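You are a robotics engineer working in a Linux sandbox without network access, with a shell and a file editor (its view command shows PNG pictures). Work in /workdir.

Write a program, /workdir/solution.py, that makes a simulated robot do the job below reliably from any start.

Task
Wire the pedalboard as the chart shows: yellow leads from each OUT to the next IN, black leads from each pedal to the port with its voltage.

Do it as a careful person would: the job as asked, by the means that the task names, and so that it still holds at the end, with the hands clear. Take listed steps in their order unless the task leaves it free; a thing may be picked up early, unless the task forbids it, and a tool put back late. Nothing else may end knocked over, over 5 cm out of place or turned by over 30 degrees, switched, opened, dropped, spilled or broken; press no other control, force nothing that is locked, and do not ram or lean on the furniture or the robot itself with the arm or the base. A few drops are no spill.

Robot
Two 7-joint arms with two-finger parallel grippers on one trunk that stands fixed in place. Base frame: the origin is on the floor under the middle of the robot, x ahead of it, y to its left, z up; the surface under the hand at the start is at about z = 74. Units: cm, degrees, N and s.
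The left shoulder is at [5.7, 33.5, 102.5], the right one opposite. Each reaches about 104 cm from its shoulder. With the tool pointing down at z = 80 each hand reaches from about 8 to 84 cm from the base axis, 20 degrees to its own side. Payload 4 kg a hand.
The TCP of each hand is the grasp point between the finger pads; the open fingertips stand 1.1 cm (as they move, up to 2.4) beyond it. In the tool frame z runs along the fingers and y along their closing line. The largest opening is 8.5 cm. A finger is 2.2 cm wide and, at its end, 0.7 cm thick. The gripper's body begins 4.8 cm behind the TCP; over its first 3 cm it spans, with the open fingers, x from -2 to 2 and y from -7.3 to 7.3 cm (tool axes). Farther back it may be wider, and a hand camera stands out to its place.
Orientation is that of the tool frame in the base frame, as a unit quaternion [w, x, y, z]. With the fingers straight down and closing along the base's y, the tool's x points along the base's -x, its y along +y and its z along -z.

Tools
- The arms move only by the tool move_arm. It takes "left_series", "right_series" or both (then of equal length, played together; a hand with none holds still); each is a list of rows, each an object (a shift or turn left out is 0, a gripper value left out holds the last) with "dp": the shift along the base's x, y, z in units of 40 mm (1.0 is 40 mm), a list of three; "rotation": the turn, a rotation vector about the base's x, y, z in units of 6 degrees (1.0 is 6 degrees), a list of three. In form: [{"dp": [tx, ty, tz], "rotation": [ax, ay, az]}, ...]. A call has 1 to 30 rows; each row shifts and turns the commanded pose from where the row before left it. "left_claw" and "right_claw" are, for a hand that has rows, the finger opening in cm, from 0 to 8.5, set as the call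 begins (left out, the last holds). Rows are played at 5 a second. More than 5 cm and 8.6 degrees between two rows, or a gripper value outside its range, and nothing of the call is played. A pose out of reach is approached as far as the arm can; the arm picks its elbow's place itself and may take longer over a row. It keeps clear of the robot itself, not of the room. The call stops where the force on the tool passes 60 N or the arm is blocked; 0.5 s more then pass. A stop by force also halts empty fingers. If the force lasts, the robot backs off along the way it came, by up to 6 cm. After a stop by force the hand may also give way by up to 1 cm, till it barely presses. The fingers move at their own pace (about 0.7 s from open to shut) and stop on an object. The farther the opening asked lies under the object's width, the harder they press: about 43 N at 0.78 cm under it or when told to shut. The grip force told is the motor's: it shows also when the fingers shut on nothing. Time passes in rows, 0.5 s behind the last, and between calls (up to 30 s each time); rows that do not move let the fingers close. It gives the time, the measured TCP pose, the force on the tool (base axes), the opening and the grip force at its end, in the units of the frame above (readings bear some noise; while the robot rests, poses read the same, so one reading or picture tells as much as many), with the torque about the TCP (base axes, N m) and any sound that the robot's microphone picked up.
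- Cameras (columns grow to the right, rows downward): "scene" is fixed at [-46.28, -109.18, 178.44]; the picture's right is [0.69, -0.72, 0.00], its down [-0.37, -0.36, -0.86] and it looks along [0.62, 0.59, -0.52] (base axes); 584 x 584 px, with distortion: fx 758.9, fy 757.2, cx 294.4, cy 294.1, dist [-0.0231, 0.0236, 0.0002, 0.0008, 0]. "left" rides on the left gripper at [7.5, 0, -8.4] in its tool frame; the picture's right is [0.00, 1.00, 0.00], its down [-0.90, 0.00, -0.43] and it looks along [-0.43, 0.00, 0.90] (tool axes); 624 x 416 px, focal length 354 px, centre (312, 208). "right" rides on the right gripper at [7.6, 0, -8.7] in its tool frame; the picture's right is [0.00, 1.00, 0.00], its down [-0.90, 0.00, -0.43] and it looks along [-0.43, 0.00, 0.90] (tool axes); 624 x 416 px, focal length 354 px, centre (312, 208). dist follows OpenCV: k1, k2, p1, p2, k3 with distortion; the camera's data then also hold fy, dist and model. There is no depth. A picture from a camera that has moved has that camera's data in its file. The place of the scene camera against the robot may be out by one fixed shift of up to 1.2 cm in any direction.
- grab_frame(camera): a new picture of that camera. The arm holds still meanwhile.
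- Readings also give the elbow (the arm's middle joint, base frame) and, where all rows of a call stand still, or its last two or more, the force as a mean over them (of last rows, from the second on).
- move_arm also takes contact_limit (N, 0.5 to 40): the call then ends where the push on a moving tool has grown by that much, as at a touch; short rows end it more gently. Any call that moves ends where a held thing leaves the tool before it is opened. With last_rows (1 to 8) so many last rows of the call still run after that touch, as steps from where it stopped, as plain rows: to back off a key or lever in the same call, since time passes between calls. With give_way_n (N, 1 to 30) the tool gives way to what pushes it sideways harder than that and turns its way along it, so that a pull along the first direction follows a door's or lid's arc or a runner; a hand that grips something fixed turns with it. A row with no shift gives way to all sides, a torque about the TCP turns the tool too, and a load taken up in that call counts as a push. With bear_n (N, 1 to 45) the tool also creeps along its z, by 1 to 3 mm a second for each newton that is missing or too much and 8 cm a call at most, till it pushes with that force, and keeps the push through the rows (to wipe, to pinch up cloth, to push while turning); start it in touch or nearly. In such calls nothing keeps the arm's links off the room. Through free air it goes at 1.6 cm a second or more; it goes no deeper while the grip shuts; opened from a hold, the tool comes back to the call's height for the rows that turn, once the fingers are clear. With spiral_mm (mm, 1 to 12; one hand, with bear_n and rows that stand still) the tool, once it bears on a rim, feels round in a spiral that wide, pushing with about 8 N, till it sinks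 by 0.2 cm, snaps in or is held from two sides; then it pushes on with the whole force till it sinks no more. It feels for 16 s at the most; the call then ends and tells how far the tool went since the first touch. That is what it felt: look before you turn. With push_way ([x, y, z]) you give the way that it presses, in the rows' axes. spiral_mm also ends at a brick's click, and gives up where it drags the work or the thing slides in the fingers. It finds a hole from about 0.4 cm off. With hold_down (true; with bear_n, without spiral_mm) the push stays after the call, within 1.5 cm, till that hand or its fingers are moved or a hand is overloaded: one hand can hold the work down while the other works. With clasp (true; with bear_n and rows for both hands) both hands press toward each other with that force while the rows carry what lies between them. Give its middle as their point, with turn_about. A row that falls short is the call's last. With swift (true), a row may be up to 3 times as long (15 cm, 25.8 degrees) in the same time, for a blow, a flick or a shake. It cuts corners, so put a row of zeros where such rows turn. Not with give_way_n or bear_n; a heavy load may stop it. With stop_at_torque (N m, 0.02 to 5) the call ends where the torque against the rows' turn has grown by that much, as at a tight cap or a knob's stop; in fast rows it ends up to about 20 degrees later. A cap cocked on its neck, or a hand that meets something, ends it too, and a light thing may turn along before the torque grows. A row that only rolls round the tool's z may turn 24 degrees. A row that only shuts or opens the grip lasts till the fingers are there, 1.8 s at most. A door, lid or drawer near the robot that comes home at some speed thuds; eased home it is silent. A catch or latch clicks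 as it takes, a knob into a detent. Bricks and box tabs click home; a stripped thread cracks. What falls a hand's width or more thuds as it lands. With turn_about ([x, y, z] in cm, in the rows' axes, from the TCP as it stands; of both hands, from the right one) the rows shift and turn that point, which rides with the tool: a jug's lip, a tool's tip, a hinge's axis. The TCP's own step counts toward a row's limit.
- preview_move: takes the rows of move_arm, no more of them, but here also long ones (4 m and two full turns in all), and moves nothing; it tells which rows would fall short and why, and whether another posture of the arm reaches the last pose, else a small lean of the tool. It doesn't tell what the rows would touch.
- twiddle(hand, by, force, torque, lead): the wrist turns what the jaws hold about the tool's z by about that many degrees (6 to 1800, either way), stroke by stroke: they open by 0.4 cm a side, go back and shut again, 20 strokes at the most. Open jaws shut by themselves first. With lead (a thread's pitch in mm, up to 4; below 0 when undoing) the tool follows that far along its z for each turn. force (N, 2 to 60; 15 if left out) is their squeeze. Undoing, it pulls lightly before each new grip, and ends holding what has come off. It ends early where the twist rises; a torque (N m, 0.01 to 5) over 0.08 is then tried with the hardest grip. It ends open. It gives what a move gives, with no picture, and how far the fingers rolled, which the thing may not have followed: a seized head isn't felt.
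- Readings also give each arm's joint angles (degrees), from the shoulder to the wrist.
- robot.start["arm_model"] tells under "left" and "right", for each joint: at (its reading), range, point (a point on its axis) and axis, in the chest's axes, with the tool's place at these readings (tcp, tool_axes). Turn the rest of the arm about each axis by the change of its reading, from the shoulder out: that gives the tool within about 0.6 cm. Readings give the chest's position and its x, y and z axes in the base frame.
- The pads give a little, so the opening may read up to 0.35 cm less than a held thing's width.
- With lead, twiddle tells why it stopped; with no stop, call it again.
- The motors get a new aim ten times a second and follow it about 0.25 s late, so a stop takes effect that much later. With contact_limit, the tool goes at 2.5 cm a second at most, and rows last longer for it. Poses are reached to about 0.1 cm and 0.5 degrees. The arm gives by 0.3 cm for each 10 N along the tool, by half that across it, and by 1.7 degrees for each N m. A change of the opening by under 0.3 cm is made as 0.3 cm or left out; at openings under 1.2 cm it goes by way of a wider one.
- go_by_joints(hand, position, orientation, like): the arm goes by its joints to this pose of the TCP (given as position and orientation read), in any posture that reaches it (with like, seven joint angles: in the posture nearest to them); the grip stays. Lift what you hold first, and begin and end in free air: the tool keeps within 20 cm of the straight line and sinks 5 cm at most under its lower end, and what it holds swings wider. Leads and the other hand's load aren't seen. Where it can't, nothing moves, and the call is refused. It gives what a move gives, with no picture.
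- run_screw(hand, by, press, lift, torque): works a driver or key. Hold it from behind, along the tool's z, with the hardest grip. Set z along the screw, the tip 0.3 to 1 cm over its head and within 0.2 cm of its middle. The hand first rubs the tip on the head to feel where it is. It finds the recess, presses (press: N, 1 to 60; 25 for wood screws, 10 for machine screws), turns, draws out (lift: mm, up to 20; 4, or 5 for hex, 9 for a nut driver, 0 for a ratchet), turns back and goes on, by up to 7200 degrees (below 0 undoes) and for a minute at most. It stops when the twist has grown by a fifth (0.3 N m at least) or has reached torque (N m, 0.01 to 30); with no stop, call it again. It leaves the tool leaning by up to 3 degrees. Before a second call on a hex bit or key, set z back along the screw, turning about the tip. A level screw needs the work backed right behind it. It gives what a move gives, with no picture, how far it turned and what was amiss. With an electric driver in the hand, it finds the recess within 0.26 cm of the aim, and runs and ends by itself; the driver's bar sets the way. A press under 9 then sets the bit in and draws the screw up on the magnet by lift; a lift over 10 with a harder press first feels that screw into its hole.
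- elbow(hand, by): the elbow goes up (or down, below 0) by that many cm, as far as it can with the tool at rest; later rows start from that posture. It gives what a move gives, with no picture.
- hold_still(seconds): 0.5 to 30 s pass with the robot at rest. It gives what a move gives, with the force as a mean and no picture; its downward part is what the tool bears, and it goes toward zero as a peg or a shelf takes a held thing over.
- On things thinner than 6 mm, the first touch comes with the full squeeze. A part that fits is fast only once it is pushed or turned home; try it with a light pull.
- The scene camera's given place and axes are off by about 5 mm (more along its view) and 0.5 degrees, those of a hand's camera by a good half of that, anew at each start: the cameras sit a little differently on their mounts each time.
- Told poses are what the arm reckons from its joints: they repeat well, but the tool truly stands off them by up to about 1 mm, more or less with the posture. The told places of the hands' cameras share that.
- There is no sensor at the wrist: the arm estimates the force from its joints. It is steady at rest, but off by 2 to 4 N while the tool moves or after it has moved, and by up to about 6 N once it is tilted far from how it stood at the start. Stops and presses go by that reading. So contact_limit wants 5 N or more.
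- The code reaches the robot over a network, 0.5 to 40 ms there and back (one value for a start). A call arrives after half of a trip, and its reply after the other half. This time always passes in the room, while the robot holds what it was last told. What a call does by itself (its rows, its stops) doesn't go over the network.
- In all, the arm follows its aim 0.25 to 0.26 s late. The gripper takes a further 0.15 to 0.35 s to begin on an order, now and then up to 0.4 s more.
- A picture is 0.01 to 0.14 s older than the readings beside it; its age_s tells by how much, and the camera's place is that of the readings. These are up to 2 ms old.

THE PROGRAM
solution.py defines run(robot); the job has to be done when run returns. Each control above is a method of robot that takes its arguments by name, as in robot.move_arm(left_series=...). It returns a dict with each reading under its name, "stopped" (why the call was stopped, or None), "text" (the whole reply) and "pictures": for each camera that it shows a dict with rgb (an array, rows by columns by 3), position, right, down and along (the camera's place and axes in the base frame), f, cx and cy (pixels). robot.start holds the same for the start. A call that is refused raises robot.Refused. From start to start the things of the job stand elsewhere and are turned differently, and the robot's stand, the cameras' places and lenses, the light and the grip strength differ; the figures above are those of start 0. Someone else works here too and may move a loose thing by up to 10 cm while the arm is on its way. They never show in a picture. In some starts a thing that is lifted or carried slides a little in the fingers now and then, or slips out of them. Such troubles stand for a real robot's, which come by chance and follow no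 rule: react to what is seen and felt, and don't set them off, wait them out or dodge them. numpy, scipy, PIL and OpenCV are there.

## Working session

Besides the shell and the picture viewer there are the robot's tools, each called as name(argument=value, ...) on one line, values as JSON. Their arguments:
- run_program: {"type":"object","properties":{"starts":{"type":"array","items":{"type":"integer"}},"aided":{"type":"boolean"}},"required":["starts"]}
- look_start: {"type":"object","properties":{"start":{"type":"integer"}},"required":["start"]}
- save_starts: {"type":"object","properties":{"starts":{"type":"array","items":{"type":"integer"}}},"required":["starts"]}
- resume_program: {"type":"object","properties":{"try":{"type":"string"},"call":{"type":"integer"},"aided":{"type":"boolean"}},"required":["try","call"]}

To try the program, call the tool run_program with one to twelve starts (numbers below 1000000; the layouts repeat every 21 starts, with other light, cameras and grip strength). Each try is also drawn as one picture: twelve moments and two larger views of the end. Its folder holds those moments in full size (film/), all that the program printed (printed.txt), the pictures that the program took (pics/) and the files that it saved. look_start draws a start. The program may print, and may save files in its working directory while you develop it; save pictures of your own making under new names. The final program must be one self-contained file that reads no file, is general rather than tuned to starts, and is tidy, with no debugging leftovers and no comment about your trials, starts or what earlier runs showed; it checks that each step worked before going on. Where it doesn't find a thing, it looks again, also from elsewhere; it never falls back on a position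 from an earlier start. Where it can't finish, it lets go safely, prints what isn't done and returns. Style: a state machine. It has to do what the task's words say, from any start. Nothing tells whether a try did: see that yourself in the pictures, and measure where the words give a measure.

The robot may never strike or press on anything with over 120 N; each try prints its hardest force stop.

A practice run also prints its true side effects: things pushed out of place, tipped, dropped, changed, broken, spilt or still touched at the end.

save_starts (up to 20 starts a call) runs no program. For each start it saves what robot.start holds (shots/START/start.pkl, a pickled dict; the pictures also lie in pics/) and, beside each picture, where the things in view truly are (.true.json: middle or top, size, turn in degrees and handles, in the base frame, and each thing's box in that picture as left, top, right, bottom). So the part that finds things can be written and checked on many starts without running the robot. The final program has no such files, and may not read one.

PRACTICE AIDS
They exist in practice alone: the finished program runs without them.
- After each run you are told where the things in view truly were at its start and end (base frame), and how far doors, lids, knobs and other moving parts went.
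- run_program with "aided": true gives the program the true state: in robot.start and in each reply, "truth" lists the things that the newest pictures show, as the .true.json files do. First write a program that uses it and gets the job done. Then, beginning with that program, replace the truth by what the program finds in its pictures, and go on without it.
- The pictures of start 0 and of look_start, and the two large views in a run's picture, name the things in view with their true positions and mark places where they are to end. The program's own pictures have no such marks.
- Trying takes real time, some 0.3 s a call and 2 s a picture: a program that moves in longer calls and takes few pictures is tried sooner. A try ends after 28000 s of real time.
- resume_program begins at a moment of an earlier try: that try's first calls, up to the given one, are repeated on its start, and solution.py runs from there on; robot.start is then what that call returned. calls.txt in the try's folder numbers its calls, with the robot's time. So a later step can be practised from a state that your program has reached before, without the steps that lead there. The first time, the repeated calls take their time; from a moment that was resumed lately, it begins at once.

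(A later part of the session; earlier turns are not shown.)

```bash
cd /workdir; ls; ls dev src tmp | head -100; wc -l src/* dev/*; cat dev/spy.py; cat dev/resume.py; cat dev/build.py
```

```text
dev
pics
runs
shots
solution.py
src
start0
tmp
dev:
build.py
e1.py
e2.py
e3.py
e4.py
e5.py
g1.py
lib0.py
resume.py
spy.py
x1.py
x2.py
x3.py
x4.py
x5.py
x6.py

src:
a_head.py
b_geom.py
c_arms.py
d_board.py
e_leads.py
f_plan.py
g_job.py

tmp:
ba.py
dat.py
geo.py
kin.py
kin2.py
kin3.py
lab.py
lay.py
lg.py
m2.py
m_left_0.png
m_left_18.png
m_left_9.png
m_right_0.png
m_right_18.png
m_right_9.png
m_scene_0.png
m_scene_12.png
m_scene_18.png
m_scene_6.png
mm.py
mont.py
mp.py
pan.py
src_v1
t_aim.py
t_cal.py
t_ch.py
t_hand.py
t_insp.py
t_lead.py
t_ledge.py
t_or.py
t_plan.py
t_rough.py
t_sock.py
tr.py
v.png
v2.png
zoom.py
    24 src/a_head.py
   146 src/b_geom.py
   196 src/c_arms.py
   259 src/d_board.py
   349 src/e_leads.py
   346 src/f_plan.py
   354 src/g_job.py
     6 dev/build.py
    30 dev/e1.py
    28 dev/e2.py
    19 dev/e3.py
    28 dev/e4.py
    37 dev/e5.py
    20 dev/g1.py
   127 dev/lib0.py
    18 dev/resume.py
    64 dev/spy.py
    19 dev/x1.py
    22 dev/x2.py
    33 dev/x3.py
    34 dev/x4.py
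    35 dev/x5.py
    32 dev/x6.py
  2226 total

import pickle as _pickle, time as _time, traceback as _tb
_LOG = open('log.txt', 'a', buffering=1)
def log(*a): print(*a, file=_LOG)
np.set_printoptions(suppress=True, linewidth=250, precision=2)
class Spy:
    """Development wrapper: logs calls and saves pictures."""
    def __init__(s, robot):
        s.r = robot; s.start = robot.start; s.Refused = robot.Refused; s.n = 0; s.c = 0; s.last = dict(robot.start); s.arms = None; s.tag = ''
    def __getattr__(s, name):
        def call(**kw):
            try: rep = getattr(s.r, name)(**kw)
            except s.Refused as e: log('   REFUSED', name, str(e)[:200]); s.c += 1; raise
            s.c += 1
            if name == 'preview_move':
                if 'fall short' in rep['text']: log('   #%d preview:' % s.c, rep['text'][:230].replace('\n', ' '))
                return rep
            s.last.update(rep)
            if name == 'grab_frame':
                cam = kw['camera']; d = dict(rep['pictures'][cam]); d.update(cam=cam, tag=s.tag, call=s.c, truth=rep.get('truth'), reading={k: v for k, v in s.last.items() if k.startswith(('left_', 'right_'))})
                if s.arms and cam != 'scene':
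                    f = s.arms.frames[cam]; d.update(frame=(f.origin.copy(), f.yaw), mount=s.arms.mounts[cam].copy())
                _pickle.dump(d, open('p%03d.pkl' % s.n, 'wb')); log('   #%d pic %d %s %s' % (s.c, s.n, cam, s.tag), [l for l in rep['text'].split('\n') if l.startswith('heard')] or ''); s.n += 1
                return rep
            out = '   #%d t=%.1f %s' % (s.c, rep['time'], name[:4])
            for h in HANDS:
                if h + '_series' in kw or kw.get('hand') == h:
                    w, x, y, z = rep[h + '_orientation']; f = s.arms.frames[h]
                    p = Pose.of(f.local(rep[h + '_position']), f.axes @ Rotation.from_quat([x, y, z, w]).as_matrix())
                    out += ' %s%s %s op%.2f F%s q%s' % (h[0], p.place.round(2), p.angles.round().astype(int), rep[h + '_opening'], np.round(np.array(rep[h + '_force']) @ f.axes.T).astype(int), np.round(rep[h + '_joint angles']).astype(int))
            extra = [l for l in rep['text'].split('\n') if 'joints allow' not in l and not l.startswith(('left_', 'right_', 'chest', 'time', 'stopped', 'stops so far'))]
            log('   ' + ' '.join(out.split()).replace('[ ', '['), {k: v for k, v in kw.items() if k in ('contact_limit', 'bear_n', 'by')} or '', ('STOP ' + rep['stopped'])[:150] if rep['stopped'] else '', extra or '')
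            return rep
        return call
def _pc(p): return '%s(%s y%.0f p%.0f m%.2f)' % (type(p).__name__ if not getattr(p, 'socket', None) else str(p.socket), ' '.join('%.2f' % x for x in p.middle), p.yaw, p.pitch, p.match)
def _mv(m): return '%s %s %s tilt%.0f turn%.0f roll%.0f -> %s %s' % (m.hold.hand, m.hold.piece.kind.name, _pc(m.hold.piece), m.hold.tilt, m.hold.turn, m.hold.roll, m.socket or 'lay', ' '.join('(%.0f %.0f y%.0f)' % (p[0], p[1], y) for p, y in m.stations))
def _dump(job):
    P = lambda p: dict(kind=p.kind.name, middle=p.middle, yaw=p.yaw, pitch=p.pitch, match=p.match, socket=p.socket and (p.socket.box, p.socket.label))
    return dict(sockets={k: (s.label, s.v) for k, s in job.sockets.items()} if job.sockets else None, edges=job.board and (job.board.front, job.board.left, job.board.right), seated=[(s.box, s.label) for s in job.seated],
                leads=job.planner and [dict(plugs=[P(p) for p in l.plugs], course=l.course) for l in job.planner.leads], frames={h: (f.origin, f.yaw) for h, f in job.arms.frames.items()}, mounts=job.arms.mounts,
                shoulders=job.arms.shoulders, n=job.arms.robot.n, call=job.arms.robot.c, tried=[job.links.index(l) for l in job.tried])
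class DevJob(Job):
    surveys = 0
    def step(self, state):
        spy = self.arms.robot; spy.tag = state.name; nb = len(self.setbacks); t = _time.process_time()
        if state in (State.INSERT, State.CARRY) and self.move.socket and DEV_PICS: self.arms.picture(self.move.hold.hand)
        if _time.time() - T0 > DEV_LIMIT and state is State.PLAN: log('TIME LIMIT'); print('DEV TIME LIMIT'); return State.FINISH
        nxt = super().step(state)
        log('%s -> %s cpu %.1f %s' % (state.name, nxt.name, _time.process_time() - t, 'SETBACK' if len(self.setbacks) > nb else ''))
        if state is State.READ_SOCKETS and self.sockets: log('sockets', [(s.label, round(float(s.v), 2)) for s in self.sockets.values()], self.arms.frames, self.arms.mounts)
        if state is State.SURVEY and self.planner:
            log('S%d edges %s ok=%s' % (self.surveys, np.round([self.board.front, self.board.left, self.board.right], 1), self.is_as_expected(self.planner.leads)))
            for l in self.planner.leads:
                if len(l.sockets) < 2: log('     ', l.kind.name, *map(_pc, l.plugs))
            _pickle.dump(_dump(self), open('s%03d.pkl' % self.surveys, 'wb')); self.surveys += 1
        if state is State.PLAN and nxt is State.LOOK: log('MOVE %d' % len(self.tried), _mv(self.move))
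        if state is State.LOOK: log('   seen', _pc(self.move.hold.piece))
        return nxt
DEV_PICS, DEV_LIMIT, T0 = True, 1500, _time.time()
def run(robot):
    spy = Spy(robot); job = DevJob(spy); spy.arms = job.arms
    try: job.run()
    except Exception: log(_tb.format_exc()); print(_tb.format_exc()[-600:])
    print('moves', len(job.tried), 'setbacks', len(job.setbacks), 'seated', len(job.seated), 'sim %.0f' % spy.last['time'], 'wall %.0f' % (_time.time() - T0))
"""usage: resume.py RUN SURVEY extra.py  -> solution.py = core + spy + restored state (DUMP) + extra"""
import sys,pickle,numpy as np
sys.path.insert(0,'/workdir/dev'); import build
run,k=sys.argv[1],int(sys.argv[2]); D=pickle.load(open(f'/workdir/runs/{run}/s{k:03d}.pkl','rb'))
T=lambda x:np.asarray(x).tolist()
DUMP=dict(sockets={k:(l,float(v)) for k,(l,v) in D['sockets'].items()},edges=T(D['edges']),seated=D['seated'],frames={h:(T(o),float(y)) for h,(o,y) in D['frames'].items()},mounts={h:T(m) for h,m in D['mounts'].items()},shoulders={h:T(m) for h,m in D['shoulders'].items()},tried=D['tried'],call=D['call'])
code='''
DUMP=%r
def restored(robot):
    spy = Spy(robot); spy.start = dict(robot.start); spy.start.setdefault('chest position', [0, 0, 0]); spy.start.setdefault('arm_model', {h: {'point': [[0, 0, 0]] * 2} for h in HANDS})
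    job = DevJob(spy); a = spy.arms = job.arms
    a.frames = {h: Frame(np.array(o), y) for h, (o, y) in DUMP['frames'].items()}; a.mounts = {h: np.array(m) for h, m in DUMP['mounts'].items()}; a.shoulders = {h: np.array(m) for h, m in DUMP['shoulders'].items()}
    job.sockets = {k: Socket(k[0], l, v) for k, (l, v) in DUMP['sockets'].items()}; job.board = Board(job.sockets); job.board.front, job.board.left, job.board.right = DUMP['edges']; job.board.edges_known = True
    job.links = list_links(job.sockets, ['red', 'blue', 'green', 'brown']); job.seated = {s for s in job.sockets.values() if (s.box, s.label) in DUMP['seated']}; job.tried = [job.links[i] for i in DUMP['tried']]
    return spy, job
'''%DUMP
open('/workdir/solution.py','w').write(build.core()+open('/workdir/dev/spy.py').read()+code+''.join(open(f).read() for f in sys.argv[3:]))
print('survey call',D['call'])
import glob,sys
def core(): return ''.join(open(f).read() for f in sorted(glob.glob('/workdir/src/*.py')))
def load():
    import types; m=types.ModuleType('sol'); sys.modules['sol']=m; exec(compile(core(),'sol','exec'),m.__dict__); return m
if __name__=='__main__':
    open('/workdir/solution.py','w').write(core()+''.join('\n'+open(f).read() for f in sys.argv[1:]))
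```

```bash
cd /workdir; cat src/a_head.py src/b_geom.py src/c_arms.py
```

```text
"""Wire a pedalboard: patch leads along the chart's signal chain, power leads to the matching ports.

The program is a state machine (see Job). It finds the board, calibrates the hand cameras on its
sockets and reads their labels and the chart. Then it surveys the leads and moves one plug at a time,
checking each step, until every link is made. Lengths are in cm, angles in degrees, forces in N.
Places are given in the board's frame: u into the sockets, v to the left along them, h over the table.
"""
import itertools
import math
from dataclasses import dataclass, replace
from enum import Enum, auto
from functools import cached_property

import cv2
import numpy as np
from scipy.optimize import least_squares
from scipy.spatial import cKDTree
from scipy.spatial.transform import Rotation

HANDS = ("left", "right")
SIDE = {"left": 1.0, "right": -1.0}
INWARD, LEFTWARD, UP = np.eye(3)
ROUGH_TABLE_Z = 74.0


# ---------------------------------------------------------------- geometry

def heading(yaw, pitch=0.0):
    """Unit vector(s) that point along yaw and rise by pitch."""
    yaw, pitch = np.broadcast_arrays(np.radians(yaw), np.radians(pitch))
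    return np.stack([np.cos(yaw) * np.cos(pitch), np.sin(yaw) * np.cos(pitch), np.sin(pitch)], -1)


def bearing(vector):
    return np.degrees(np.arctan2(vector[..., 1], vector[..., 0]))


def wrap(angle, around=0.0):
    return around + (angle - around + 180.0) % 360.0 - 180.0


def unit(vector):
    return vector / np.maximum(np.linalg.norm(vector, axis=-1, keepdims=True), 1e-9)


def gap(a, b):
    """Level distance between points."""
    return np.linalg.norm((np.asarray(a) - np.asarray(b))[..., :2], axis=-1)


def lifted(points, height):
    """The points at another height."""
    return points + (height - points[..., 2:]) * UP


def grid(corner, down, across, rows, columns):
    """Points in rows and columns on a plane."""
    return corner + np.arange(rows)[:, None, None] * down + np.arange(columns)[None, :, None] * across


def peak_offset(before, peak, after):
    """Where a parabola through three samples peaks, from the middle one."""
    return 0.5 * (before - after) / min(before - 2 * peak + after, -1e-9)


FINGERS_DOWN = np.diag([-1.0, 1.0, -1.0])


@dataclass(frozen=True)
class Pose:
    """A TCP pose: fingers down and leaning toward yaw by tilt, camera behind; roll leans the wrist right."""
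    place: np.ndarray
    yaw: float = 0.0
    tilt: float = 0.0
    roll: float = 0.0

    @classmethod
    def of(cls, place, axes):
        yaw, roll, pitch = Rotation.from_matrix(axes @ FINGERS_DOWN).as_euler("ZXY", degrees=True)
        return cls(np.array(place, float), yaw, -pitch, roll)

    @cached_property
    def axes(self):
        return Rotation.from_euler("ZXY", [self.yaw, self.roll, -self.tilt], degrees=True).as_matrix() @ FINGERS_DOWN

    @property
    def angles(self):
        return np.array([self.yaw, self.tilt, self.roll])

    def shifted(self, by):
        return replace(self, place=self.place + by)

    def at_height(self, height):
        return replace(self, place=lifted(self.place, height))

    def toward(self, other, share):
        return Pose(self.place + share * (other.place - self.place),
                    *(self.angles + share * (other.angles - self.angles)))


@dataclass
class Frame:
    """Where the board's frame stands in the base frame, as one arm reckons it."""
    origin: np.ndarray
    yaw: float

    @property
    def axes(self):
        return np.array([heading(self.yaw), heading(self.yaw + 90.0), UP])

    def base(self, points):
        return self.origin + np.asarray(points, float) @ self.axes

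    def local(self, points):
        return (np.asarray(points, float) - self.origin) @ self.axes.T


# ---------------------------------------------------------------- pictures

class Picture:
    """A picture of a hand camera, with the camera's place in the board's frame."""

    def __init__(self, hand, data, opening, frame, mount):
        self.hand, self.opening = hand, opening
        self.rgb = np.asarray(data["rgb"], np.float32)
        self.told_eye = np.array(data["position"], float)
        self.told_axes = np.array([data["right"], data["down"], data["along"]], float)
        self.focal = float(data["f"])
        self.centre = np.array([data["cx"], data["cy"]]) - 0.5
        self.locate(frame, mount)

    def locate(self, frame, mount):
        """Place the camera; mount is its correction (shift, turn) in its own axes."""
        self.eye = frame.local(self.told_eye + mount[:3] @ self.told_axes)
        self.axes = Rotation.from_rotvec(mount[3:], degrees=True).as_matrix() @ self.told_axes @ frame.axes.T

    def project(self, points):
        seen = (points - self.eye) @ self.axes.T
        return seen[..., :2] / np.maximum(seen[..., 2:], 1e-3) * self.focal + self.centre

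    def ground(self, pixels, height):
        """Where the rays of pixels reach a height."""
        rays = (pixels - self.centre) / self.focal @ self.axes[:2] + self.axes[2]
        return self.eye + rays * (height - self.eye[2]) / np.minimum(rays[..., 2:], -1e-3)

    def sample(self, image, points):
        """The image's values at a grid (rows by columns) of points."""
        pixels = np.clip(self.project(points), -9, 9999).astype(np.float32)
        return cv2.remap(image, pixels, None, cv2.INTER_LINEAR, borderMode=cv2.BORDER_REPLICATE)

    def shows(self, points):
        """Whether points lie inside the picture and clear of the hand's own fingers."""
        pixels = self.project(points)
        column, row = pixels[..., 0], pixels[..., 1]
        inside = (column > 2) & (row > 2) & (column < self.rgb.shape[1] - 3) & (row < self.rgb.shape[0] - 3)
        aside = np.abs(column - self.centre[0])
        fingertip = 14.5 * self.opening
        return inside & ((row < 238 + 0.35 * np.maximum(aside - fingertip - 60, 0)) | (aside < 0.8 * fingertip - 8))


def colour_masks(rgb):
    """Where a picture has the colour of each box on the board."""
    total = rgb.sum(-1) + 1.0
    red, green, blue = np.moveaxis(rgb, -1, 0) / total
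    lit = total > 90
    return {"red": lit & (red > 0.57) & (green < 0.25),
            "blue": lit & (blue > 0.42) & (red < 0.23),
            "green": lit & (green > 0.44) & (red < 0.33),
            "brown": lit & (red > 0.46) & (green > 0.25) & (green < 0.34) & (total < 380)}



# ---------------------------------------------------------------- the arms

FAST, TURN_PACE = 4.5, 7.5          # cm and degrees for one row
WRIST_BACK = 30.95                  # from the TCP to the wrist's centre
WRIST_REACH = (27.0, 71.5)          # from the shoulder
CAMERA_PLACE, CAMERA_PITCH = np.array([7.5, 0.0, -8.4]), 25.5
WORK_POSTURE = [-56, 39, -92, 91, -140, -94, -36]       # elbow out, wrist free to turn both ways


def other(hand):
    return HANDS[hand == "left"]


class Chain:
    """A model of one arm's joints; like the robot, it follows a path with the least joint motion."""

    def __init__(self, model, chest):
        self.zero, self.limits = np.array(model["at"]), np.array(model["range"])
        self.points, self.axes = np.array(model["point"]) + chest, unit(np.array(model["axis"]))
        self.tcp, self.tool_axes = np.array(model["tcp"]) + chest, np.array(model["tool_axes"]).T

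    def tool(self, joints):
        """The TCP's place and axes in the base frame, and how each joint shifts and turns it."""
        turn, shift, points, axes = np.eye(3), np.zeros(3), [], []
        bends = Rotation.from_rotvec(self.axes * (joints - self.zero)[:, None], degrees=True).as_matrix()
        for point, axis, bend in zip(self.points, self.axes, bends):
            points.append(turn @ point + shift)
            axes.append(turn @ axis)
            shift, turn = shift + turn @ (point - bend @ point), turn @ bend
        place = turn @ self.tcp + shift
        return place, turn @ self.tool_axes, np.hstack([np.cross(axes, place - points), WRIST_BACK * np.array(axes)]).T

    def solve(self, joints, place, axes):
        """The posture nearest to the given one that has the tool at a pose close by."""
        for _ in range(3):
            now, now_axes, effect = self.tool(joints)
            error = np.append(place - now, WRIST_BACK * Rotation.from_matrix(axes @ now_axes.T).as_rotvec())
            joints = joints + np.degrees(effect.T @ np.linalg.solve(effect @ effect.T + 4 * np.eye(6), error))
        return joints

    def swings(self, joints):
        """The posture, and others with the elbow swung either way while the tool stays."""
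        place, axes, _ = self.tool(joints)
        yield joints
        for sign in (1.0, -1.0):
            swung, way = joints, sign * np.linalg.svd(self.tool(joints)[2])[2][-1]
            for _ in range(6):
                free = np.linalg.svd(self.tool(swung)[2])[2][-1]
                way = free * np.sign(free @ way)
                swung = self.solve(swung + 22.0 * way, place, axes)
                yield swung

    def leeway(self, joints, poses):
        """How many degrees the arm keeps from its limits, its dead points and a low elbow along poses."""
        least = np.inf
        for place, axes in poses:
            joints = self.solve(joints, place, axes)
            to_limits = np.delete(np.minimum(joints - self.limits[:, 0], self.limits[:, 1] - joints), 3)
            least = min(least, to_limits.min(), abs(joints[1]), abs(joints[5]) + 4.0, 112.0 - abs(joints[1]))
        return least


class Arms:
    """The robot's controls, in the board's frame."""

    def __init__(self, robot):
        self.robot = robot
        self.reading = dict(robot.start)
        self.frames = {hand: Frame(ROUGH_TABLE_Z * UP, 0.0) for hand in HANDS}
        self.mounts = {hand: np.zeros(6) for hand in HANDS}
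        self.chains = {hand: Chain(robot.start["arm_model"][hand], robot.start["chest position"]) for hand in HANDS}
        self.sounds = []

    def call(self, control, **arguments):
        """Use one of the robot's controls and keep its readings; False if it was refused or stopped."""
        try:
            reply = getattr(self.robot, control)(**arguments)
        except self.robot.Refused:
            return False
        self.reading.update(reply)
        self.sounds += [line for line in reply["text"].splitlines() if line.startswith("heard")]
        return not reply.get("stopped")

    def heard(self, sound):
        """Whether that sound came since it was last asked for."""
        before = len(self.sounds)
        self.sounds = [line for line in self.sounds if sound not in line]
        return len(self.sounds) < before

    def pose(self, hand):
        w, x, y, z = self.reading[hand + "_orientation"]
        frame = self.frames[hand]
        return Pose.of(frame.local(self.reading[hand + "_position"]),
                       frame.axes @ Rotation.from_quat([x, y, z, w]).as_matrix())

    def opening(self, hand):
        return self.reading[hand + "_opening"]

    def shoulder(self, hand):
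        return self.frames[hand].local(self.chains[hand].points[1])

    def rest(self, hand):
        """A pose out of the other arm's way."""
        frame = self.frames[hand]
        return Pose(frame.local([42.0, SIDE[hand] * 44.0, 110.0]), -frame.yaw, 5.0)

    def picture(self, hand):
        self.call("grab_frame", camera=hand)
        return Picture(hand, self.reading["pictures"][hand], self.opening(hand), self.frames[hand], self.mounts[hand])

    def slack(self, hand, places, ways):
        """How far the wrist stays inside its reach with the TCP at places and the fingers along ways."""
        distance = np.linalg.norm(places - WRIST_BACK * ways - self.shoulder(hand), axis=-1)
        return np.minimum(distance - WRIST_REACH[0], WRIST_REACH[1] - distance)

    def within_reach(self, hand, pose):
        return self.slack(hand, pose.place, pose.axes[:, 2]) > 1.0 and abs(pose.yaw) < 170.0

    def steps(self, hand, path, pace, turn_pace):
        """The hand's pose, then poses in even steps through those of a path."""
        poses = [self.pose(hand)]
        for goal in path:
            now = poses[-1]
            count = math.ceil(max(np.linalg.norm(goal.place - now.place) / pace,
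                                  np.linalg.norm(goal.angles - now.angles) / turn_pace, 1e-3))
            poses += [now.toward(goal, (step + 1) / count) for step in range(count)]
        return poses

    def rows(self, hand, path, pace, turn_pace=TURN_PACE):
        """Rows that take the hand from where it is along a path."""
        axes, poses = self.frames[hand].axes, self.steps(hand, path, pace, turn_pace)
        return [{"dp": ((b.place - a.place) @ axes / 4).tolist(),
                 "rotation": (Rotation.from_matrix(b.axes @ a.axes.T).as_rotvec(degrees=True) @ axes / 6).tolist()}
                for a, b in zip(poses, poses[1:])]

    @staticmethod
    def series(rows):
        """Each hand's rows as the arguments of as many calls as they need."""
        count = max(map(len, rows.values()))
        return [{hand + "_series": (own + [{}] * count)[first:min(first + 30, count)] for hand, own in rows.items()}
                for first in range(0, count, 30)]

    def play(self, rows, **options):
        """Play each hand's rows together; False if a call was stopped."""
        return all(self.call("move_arm", **series, **options) for series in self.series(rows))

    def move(self, paths, pace=FAST, **options):
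        """Move the hands along their paths; True if each got to its end."""
        return (self.play({hand: self.rows(hand, path, pace) for hand, path in paths.items()}, **options)
                and all(np.linalg.norm(self.pose(hand).place - path[-1].place) < 1.0 for hand, path in paths.items()))

    def nudge(self, hand, shift, steps=1, **options):
        """Shift the hand's aim, whatever holds the hand off it."""
        return self.play({hand: [{"dp": (shift @ self.frames[hand].axes / 4 / steps).tolist()}] * steps}, **options)

    def press(self, hand, force, path=(), **options):
        """Push toward the sockets with a force, while the hand goes slowly along a path."""
        return self.play({hand: self.rows(hand, path, 1.0, 2.6) or [{}] * 3},
                         bear_n=force, push_way=self.frames[hand].axes[0].tolist(), **options)

    def grip(self, hand, opening):
        self.play({hand: [{}]}, **{hand + "_claw": float(opening)})

    def take_work_posture(self, hand):
        """Go by the joints to a high pose from which the wrist can turn both ways."""
        return any(self.call("go_by_joints", hand=hand, position=[x, SIDE[hand] * y, z], orientation=[0, 0, 1, 0],
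                             like=WORK_POSTURE) for x, y, z in ((44.0, 36.0, 106.0), (42.0, 30.0, 110.0), (38.0, 42.0, 112.0)))

    def take_posture_for(self, hand, path):
        """Swing the elbow of a raised arm, if need be, so that it can follow a path; False if no posture can."""
        frame, chain, joints = self.frames[hand], self.chains[hand], np.array(self.reading[hand + "_joint angles"])
        poses = [(frame.base(pose.place), frame.axes.T @ pose.axes) for pose in self.steps(hand, path, 7.0, 20.0)]
        present = chain.leeway(joints, poses)
        if present > 12.0:
            return True
        leeway, best = max(((chain.leeway(swung, poses), swung) for swung in chain.swings(joints)), key=lambda pair: pair[0])
        if leeway < max(present + 4.0, 3.0):
            return present > 3.0
        return self.call("go_by_joints", hand=hand, position=self.reading[hand + "_position"],
                         orientation=self.reading[hand + "_orientation"], like=best.tolist())

    def prepare(self, paths):
        """Get the raised arms ready for their paths; False if they can't follow them."""
        if not all(self.take_posture_for(hand, path) for hand, path in paths.items()):
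            return False
        rows = {hand: self.rows(hand, path, pace=40.0, turn_pace=45.0) for hand, path in paths.items()}
        return self.call("preview_move", **self.series(rows)[0]) and "fall short" not in self.reading["text"]


def viewpoint(target, yaw, tilt, distance, below=0.0):
    """The pose that has a target at a distance from the camera, so many degrees nearer than the picture's middle."""
    pose = Pose(np.zeros(3), yaw, tilt)
    ray = heading(yaw, tilt + CAMERA_PITCH - below - 90.0)
    return pose.shifted(target - distance * ray - pose.axes @ CAMERA_PLACE)
```

```bash
cd /workdir; cat src/d_board.py
```

```text
# ---------------------------------------------------------------- the board and the chart

PEDALS, SUPPLY, AMP = ("red", "blue", "green"), "grey", "brown"
FRONT_COLOURS = {"red": (1.0, 0.31, 0.22), "blue": (0.45, 0.65, 1.0), "green": (0.53, 1.0, 0.51),
                 "grey": (1.0, 0.93, 0.84), "brown": (1.0, 0.61, 0.35)}
BOARD_H, SOCKET_H = 2.2, 4.1


def box_feet(picture):
    """Points where a coloured box stands on the black board."""
    value = picture.rgb.max(-1)
    coloured = np.any(list(colour_masks(picture.rgb).values()), axis=0)
    solid = cv2.erode(coloured.astype(np.uint8), np.ones((2, 5), np.uint8)) > 0
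    feet = solid[7:] & coloured[5:-2] & ~coloured[4:-3] & (value[1:-6] < 0.5 * value[7:])
    rows, columns = np.nonzero(feet)
    points = picture.ground(np.stack([columns, rows + 4.5], -1), BOARD_H)
    return points[picture.shows(points) & (gap(points, picture.eye) < 90)]


def rough_board(pictures):
    """The board's frame (in the pictures' frame) from the line of the boxes' fronts, or None."""
    points = np.vstack([box_feet(picture) for picture in pictures])
    if len(points) < 60:
        return None
    lines = []
    for yaw in np.arange(-85.0, 85.0):
        counts, edges = np.histogram(points @ heading(yaw), np.arange(-50.0, 200.0, 0.5))
        counts = np.convolve(counts, [1, 2, 2, 2, 1], "same")
        lines.append((counts.max(), yaw, edges[counts.argmax()] + 0.25))
    _, yaw, distance = max(lines)
    points = points[np.abs(points @ heading(yaw) - distance) < 1.5]
    along = points @ heading(yaw + 90.0)
    first, last = np.percentile(along, [2, 98])
    if len(points) < 60 or last - first < 35:
        return None
    slope, distance = np.polyfit(along, points @ heading(yaw), 1)
    middle = (first + last) / 2
    return Frame((distance + slope * middle) * heading(yaw) + middle * heading(yaw + 90.0),
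                 yaw - math.degrees(math.atan(slope)))


# The printed labels, one character for 0.125 cm.
VOLTAGES = ("9V", "12V", "18V")
LABEL_NAMES = ("IN", "OUT") + VOLTAGES
LABEL_PRINT = """\
                      |                      |                      |                      |                      |
      .. .+   +.      |  .++.  ..   ......++ |      +++ .+.  .+.    |   .+.   ++. ..   ..  |   .+.  .+++ ++   ++  |
      ++ +#+  #.      | +#++#+ .#   #++++#++.|     +#+#+.#+  +#     |  .##.  #++#..#.  ++  |  +##. .#++#..#.  ++  |
      ++ ++#. #.      | #+  .#..#   ++  +#   |     ++ .#.++  ++     |  ..#.  .  ++ #. .#.  |  ..#. .#. +. +. .#.  |
      ++ ++++ #.      |.#.   ++.#   #+  +#   |     ++.+#..#..#.     |    #.    .#. ++ .#   |    #.  ++++  ++ ++   |
      ++ ++.#.#.      |.#.   ++.#   #+  .#   |     .##+#. +.++      |    #.   +#.  .#.++   |    #+  ++++. .#.+.   |
      ++ ++ ++#.      | ++  .#..#. .#.  .#   |      . +#  ++++      |    #.  .#.    +++.   |    ++ .#. ++  +++.   |
      ++ #+ .##.      | .#++#+  +#+#+.  +#   |     +#+#+  .##.      |  ..#+..#+...  +#+    |  .+#++.#++#+  +#+    |
      ++ +.  .+.      |  .++.    .+..   ..   |      +++    +.       |  +++++.+++++  .+.    |  +++++ .++.   .+.    |
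                      |                      |                      |                      |                      |"""
FACE_CELL = 0.0625
LABELS = [cv2.resize(np.array([[" .+#".index(mark) for mark in line.split("|")[index]]
                               for line in LABEL_PRINT.splitlines()], np.float32),
                     None, fx=2, fy=2, interpolation=cv2.INTER_CUBIC) for index in range(len(LABEL_NAMES))]
LABEL_RISE = 1.45               # from a socket up to the middle of its label


@dataclass
class Sighting:
    """A socket in one picture."""
    picture: Picture
    pixel: np.ndarray
    v: float
    box: str
    label_match: np.ndarray

    @property
    def key(self):
        """What tells this socket from the others; a pedal has one power socket, whatever its voltage."""
        label = LABEL_NAMES[self.label_match.argmax()]
        return self.box, "power" if label in VOLTAGES and self.box != SUPPLY else label


@dataclass(frozen=True)
class Socket:
    box: str
    label: str
    v: float

    def __str__(self):
        return f"{self.box} {self.label}"

    @property
    def mouth(self):
        return np.array([0.0, self.v, SOCKET_H])


def sight_sockets(picture):
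    """Dark discs under a label on the boxes' fronts."""
    corner = np.array([0.0, picture.eye[1] + 32.0, SOCKET_H + 4.0])
    points = grid(corner, -FACE_CELL * UP, -FACE_CELL * LEFTWARD, 104, 1024)
    face, shown = picture.sample(picture.rgb, points), picture.shows(points)
    value = face.max(-1)
    radius = np.hypot(*np.mgrid[-10:11, -10:11]) * FACE_CELL
    disc = cv2.matchTemplate(value, np.clip((radius - 0.33) / 0.1 + 0.5, 0, 1).astype(np.float32), cv2.TM_CCOEFF_NORMED)
    disc = np.pad(disc, 10)
    print_match = [np.pad(cv2.matchTemplate(face.min(-1), label, cv2.TM_CCOEFF_NORMED), ((10, 9), (22, 21)))
                   for label in LABELS]
    sightings = []
    for row, column in np.argwhere((disc > 0.6) & (disc == cv2.dilate(disc, np.ones((15, 15), np.uint8)))):
        label_row = row - round(LABEL_RISE / FACE_CELL)
        if label_row < 10 or not shown[label_row - 8:row + 8, max(column - 20, 0):column + 21].all():
            continue
        match = np.array([scores[label_row - 4:label_row + 5, column - 4:column + 5].max() for scores in print_match])
        colour = np.median(face[row - 6:row + 2, np.r_[column - 10:column - 8, column + 9:column + 11]], axis=(0, 1))
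        if match.max() > 0.6 and value[row, column] < 0.7 * colour.max():
            place = (points[row, column] - FACE_CELL * peak_offset(*disc[row - 1:row + 2, column]) * UP
                     - FACE_CELL * peak_offset(*disc[row, column - 1:column + 2]) * LEFTWARD)
            box = min(FRONT_COLOURS, key=lambda name: np.linalg.norm(colour / colour.max() - FRONT_COLOURS[name]))
            sightings.append(Sighting(picture, picture.project(place), place[1], box, match))
    return sightings


MOUNT_SPREAD = np.array([0.4, 0.4, 0.8, 0.4, 0.4, 0.4])
PIXEL_SPREAD = 0.3
JACK_SPAN = 6.2                 # between a pedal's IN and OUT


def calibrate(arms, pictures):
    """Fit each arm's board frame, its camera's mount and the sockets' places to the pictures.

    Returns {key: (v, summed label match)} for the sockets that fit.
    """
    for picture in pictures:
        picture.locate(arms.frames[picture.hand], arms.mounts[picture.hand])
    views = [view for view in map(sight_sockets, pictures) if view]
    sightings = [sighting for view in views for sighting in view]
    keys = sorted({sighting.key for sighting in sightings})
    if len(keys) < 4:
        return {}
    which = [[keys.index(sighting.key) for sighting in view] for view in views]
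    pixels = np.array([sighting.pixel for sighting in sightings])
    jack_pairs = [(keys.index((pedal, "IN")), keys.index((pedal, "OUT"))) for pedal in PEDALS
                  if (pedal, "IN") in keys and (pedal, "OUT") in keys]

    def unpack(values):
        per_hand = dict(zip(HANDS, values[:20].reshape(2, 10)))
        frames = {hand: Frame(arms.frames[hand].base(own[:3]), arms.frames[hand].yaw + own[3])
                  for hand, own in per_hand.items()}
        return frames, {hand: own[4:] for hand, own in per_hand.items()}, values[20:]

    def misfit(values):
        frames, mounts, places = unpack(values)
        mouths, seen = np.outer(places, LEFTWARD) + SOCKET_H * UP, []
        for view, indices in zip(views, which):
            picture = view[0].picture
            picture.locate(frames[picture.hand], mounts[picture.hand])
            seen.append(picture.project(mouths[indices]))
        left, right = (frames[hand] for hand in HANDS)
        spans = np.array([abs(places[a] - places[b]) for a, b in jack_pairs])
        return np.concatenate([(np.vstack(seen) - pixels).ravel() / PIXEL_SPREAD,
                               *(mounts[hand] / MOUNT_SPREAD for hand in HANDS), (spans - JACK_SPAN) / 0.003,
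                               (left.origin - right.origin) / 0.3, [(left.yaw - right.yaw) / 0.2, values[1]]])

    guess = np.concatenate([*(np.append(np.zeros(4), arms.mounts[hand]) for hand in HANDS),
                            [np.median([s.v for s in sightings if s.key == key]) for key in keys]])
    fit = least_squares(misfit, guess, loss="soft_l1", f_scale=2.0)
    arms.frames, arms.mounts, places = unpack(fit.x)
    errors = np.linalg.norm(fit.fun[:pixels.size].reshape(-1, 2), axis=1) * PIXEL_SPREAD
    sockets = {}
    for key, v in zip(keys, places):
        matches = [s.label_match for s, error in zip(sightings, errors) if s.key == key and error < 2.0]
        if matches:
            sockets[key] = v, np.mean(matches, axis=0)
    return sockets


def chart_row(picture):
    """The colours of the chart's row of boxes from left to right, or None."""
    blobs = []
    for colour, mask in colour_masks(picture.rgb).items():
        closed = cv2.morphologyEx(mask.astype(np.uint8), cv2.MORPH_CLOSE, np.ones((5, 5), np.uint8))
        boxes = cv2.connectedComponentsWithStats(closed)[2][1:]
        middles = boxes[:, :2] + boxes[:, 2:4] / 2
        blobs.append([(colour, box[2] * box[3], middle) for box, middle in zip(boxes, middles)
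                      if 250 < box[4] < 4000 and picture.ground(middle, 6.0)[0] > 20.0])
    for row in itertools.product(*blobs):
        colours, areas, middles = zip(*sorted(row, key=lambda blob: -blob[2][0]))
        steps = np.diff(middles, axis=0)
        if max(areas) < 3 * min(areas) and np.abs(np.diff(steps, axis=0)).max() < 0.4 * np.abs(steps[:, 0]).min():
            return list(colours)
    return None


def name_sockets(found):
    """The sockets by box and label, each pedal with a voltage of its own; None if any is missing."""
    wanted = ([(pedal, label) for pedal in PEDALS for label in ("IN", "OUT", "power")]
              + [(SUPPLY, voltage) for voltage in VOLTAGES] + [(AMP, "IN")])
    if any(key not in found for key in wanted):
        return None
    voltages = max(itertools.permutations(VOLTAGES), key=lambda order: sum(
        found[pedal, "power"][1][LABEL_NAMES.index(voltage)] for pedal, voltage in zip(PEDALS, order)))
    return {(box, label): Socket(box, voltages[PEDALS.index(box)] if label == "power" else label, found[box, label][0])
            for box, label in wanted}


class Board:
    """The boxes' shapes around the sockets that were found, and the table's edges."""

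    def __init__(self, sockets):
        self.sockets = sockets
        middles = {box: np.mean([socket.v for socket in sockets.values() if socket.box == box]) for box in FRONT_COLOURS}
        self.middle = middles[SUPPLY]
        amp = middles[AMP]
        boxes = [((0, middles[pedal] - 4.6, BOARD_H), (11, middles[pedal] + 4.6, 6.5)) for pedal in PEDALS]
        boxes += [((5, middles[pedal] - 4.0, 6.5), (11, middles[pedal] + 4.0, 8.6)) for pedal in PEDALS]
        boxes += [((0, self.middle - 6.5, BOARD_H), (11, self.middle + 6.5, 6.5)),
                  ((0, amp - 11.6, BOARD_H), (11, amp + 3.0, 14.6)), ((-1.7, amp - 10.3, 3.5), (0, amp - 4.9, 5.7))]
        right, left = min(low[1] for low, _ in boxes) - 1.4, max(high[1] for _, high in boxes) + 1.4
        boxes += [((-0.4, right, 0.4), (13, left, BOARD_H)), ((3.5, right - 2.6, 0), (9, left + 2.6, 0.8))]
        self.boxes = np.array(boxes, float)
        self.skin = np.vstack([box_skin(low, high) for low, high in self.boxes])
        self.front = self.right = self.left = None
        self.edges_known = False

    def clearance(self, points):
        """How far points are from the nearest box."""
        points = np.asarray(points)[..., None, :]
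        outside = np.maximum(np.maximum(self.boxes[:, 0] - points, points - self.boxes[:, 1]), 0.0)
        return np.linalg.norm(outside, axis=-1).min(-1)

    def margin(self, points):
        """How far points are inside the table's edges."""
        u, v = points[..., 0], points[..., 1]
        return np.minimum(u - self.front, np.minimum(v - self.right, self.left - v))

    def find_edges(self, pictures):
        """Measure how far the table goes on; False if the pictures show too little of it."""
        self.front = -10.0 - table_reach(pictures, (-10.0, self.middle - 45.0), -INWARD, 90.0 * LEFTWARD)
        self.left, self.right = (
            self.middle + side * (30.0 + table_reach(pictures, (-2.0, self.middle + side * 30.0), side * LEFTWARD,
                                                     (self.front + 3.0) * INWARD)) for side in (1.0, -1.0))
        self.edges_known = self.front < -14.0 and self.left - self.right > 90.0
        return self.edges_known


def box_skin(low, high):
    """Points about 1 cm apart on a box's front, top and sides."""
    points = np.stack(np.meshgrid(*(np.linspace(a, b, int(b - a) + 2) for a, b in zip(low, high))), -1).reshape(-1, 3)
    return points[(points[:, :2] == low[:2]).any(1) | (points[:, 1:] == high[1:]).any(1)]


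def table_reach(pictures, corner, outward, across):
    """How far outward from a line on the table its colour ends, or the view of it."""
    points = grid(np.append(corner, 0.0), 0.2 * outward, across / 100, 250, 100)
    steps, shown = np.zeros((2, 247, 100), bool)
    for picture in pictures:
        colour, inside = np.log(picture.sample(picture.rgb, points) + 5.0), picture.shows(points)
        inside = inside[3:] & inside[:-3]
        steps |= inside & (np.abs(colour[3:] - colour[:-3]).max(-1) > 0.15)
        shown |= inside
    ends = (steps.sum(1) > 0.8 * shown.sum(1)) | (shown.mean(1) < 0.3)
    return 0.2 * (np.argmax(np.append(ends, True)) + 2)
```

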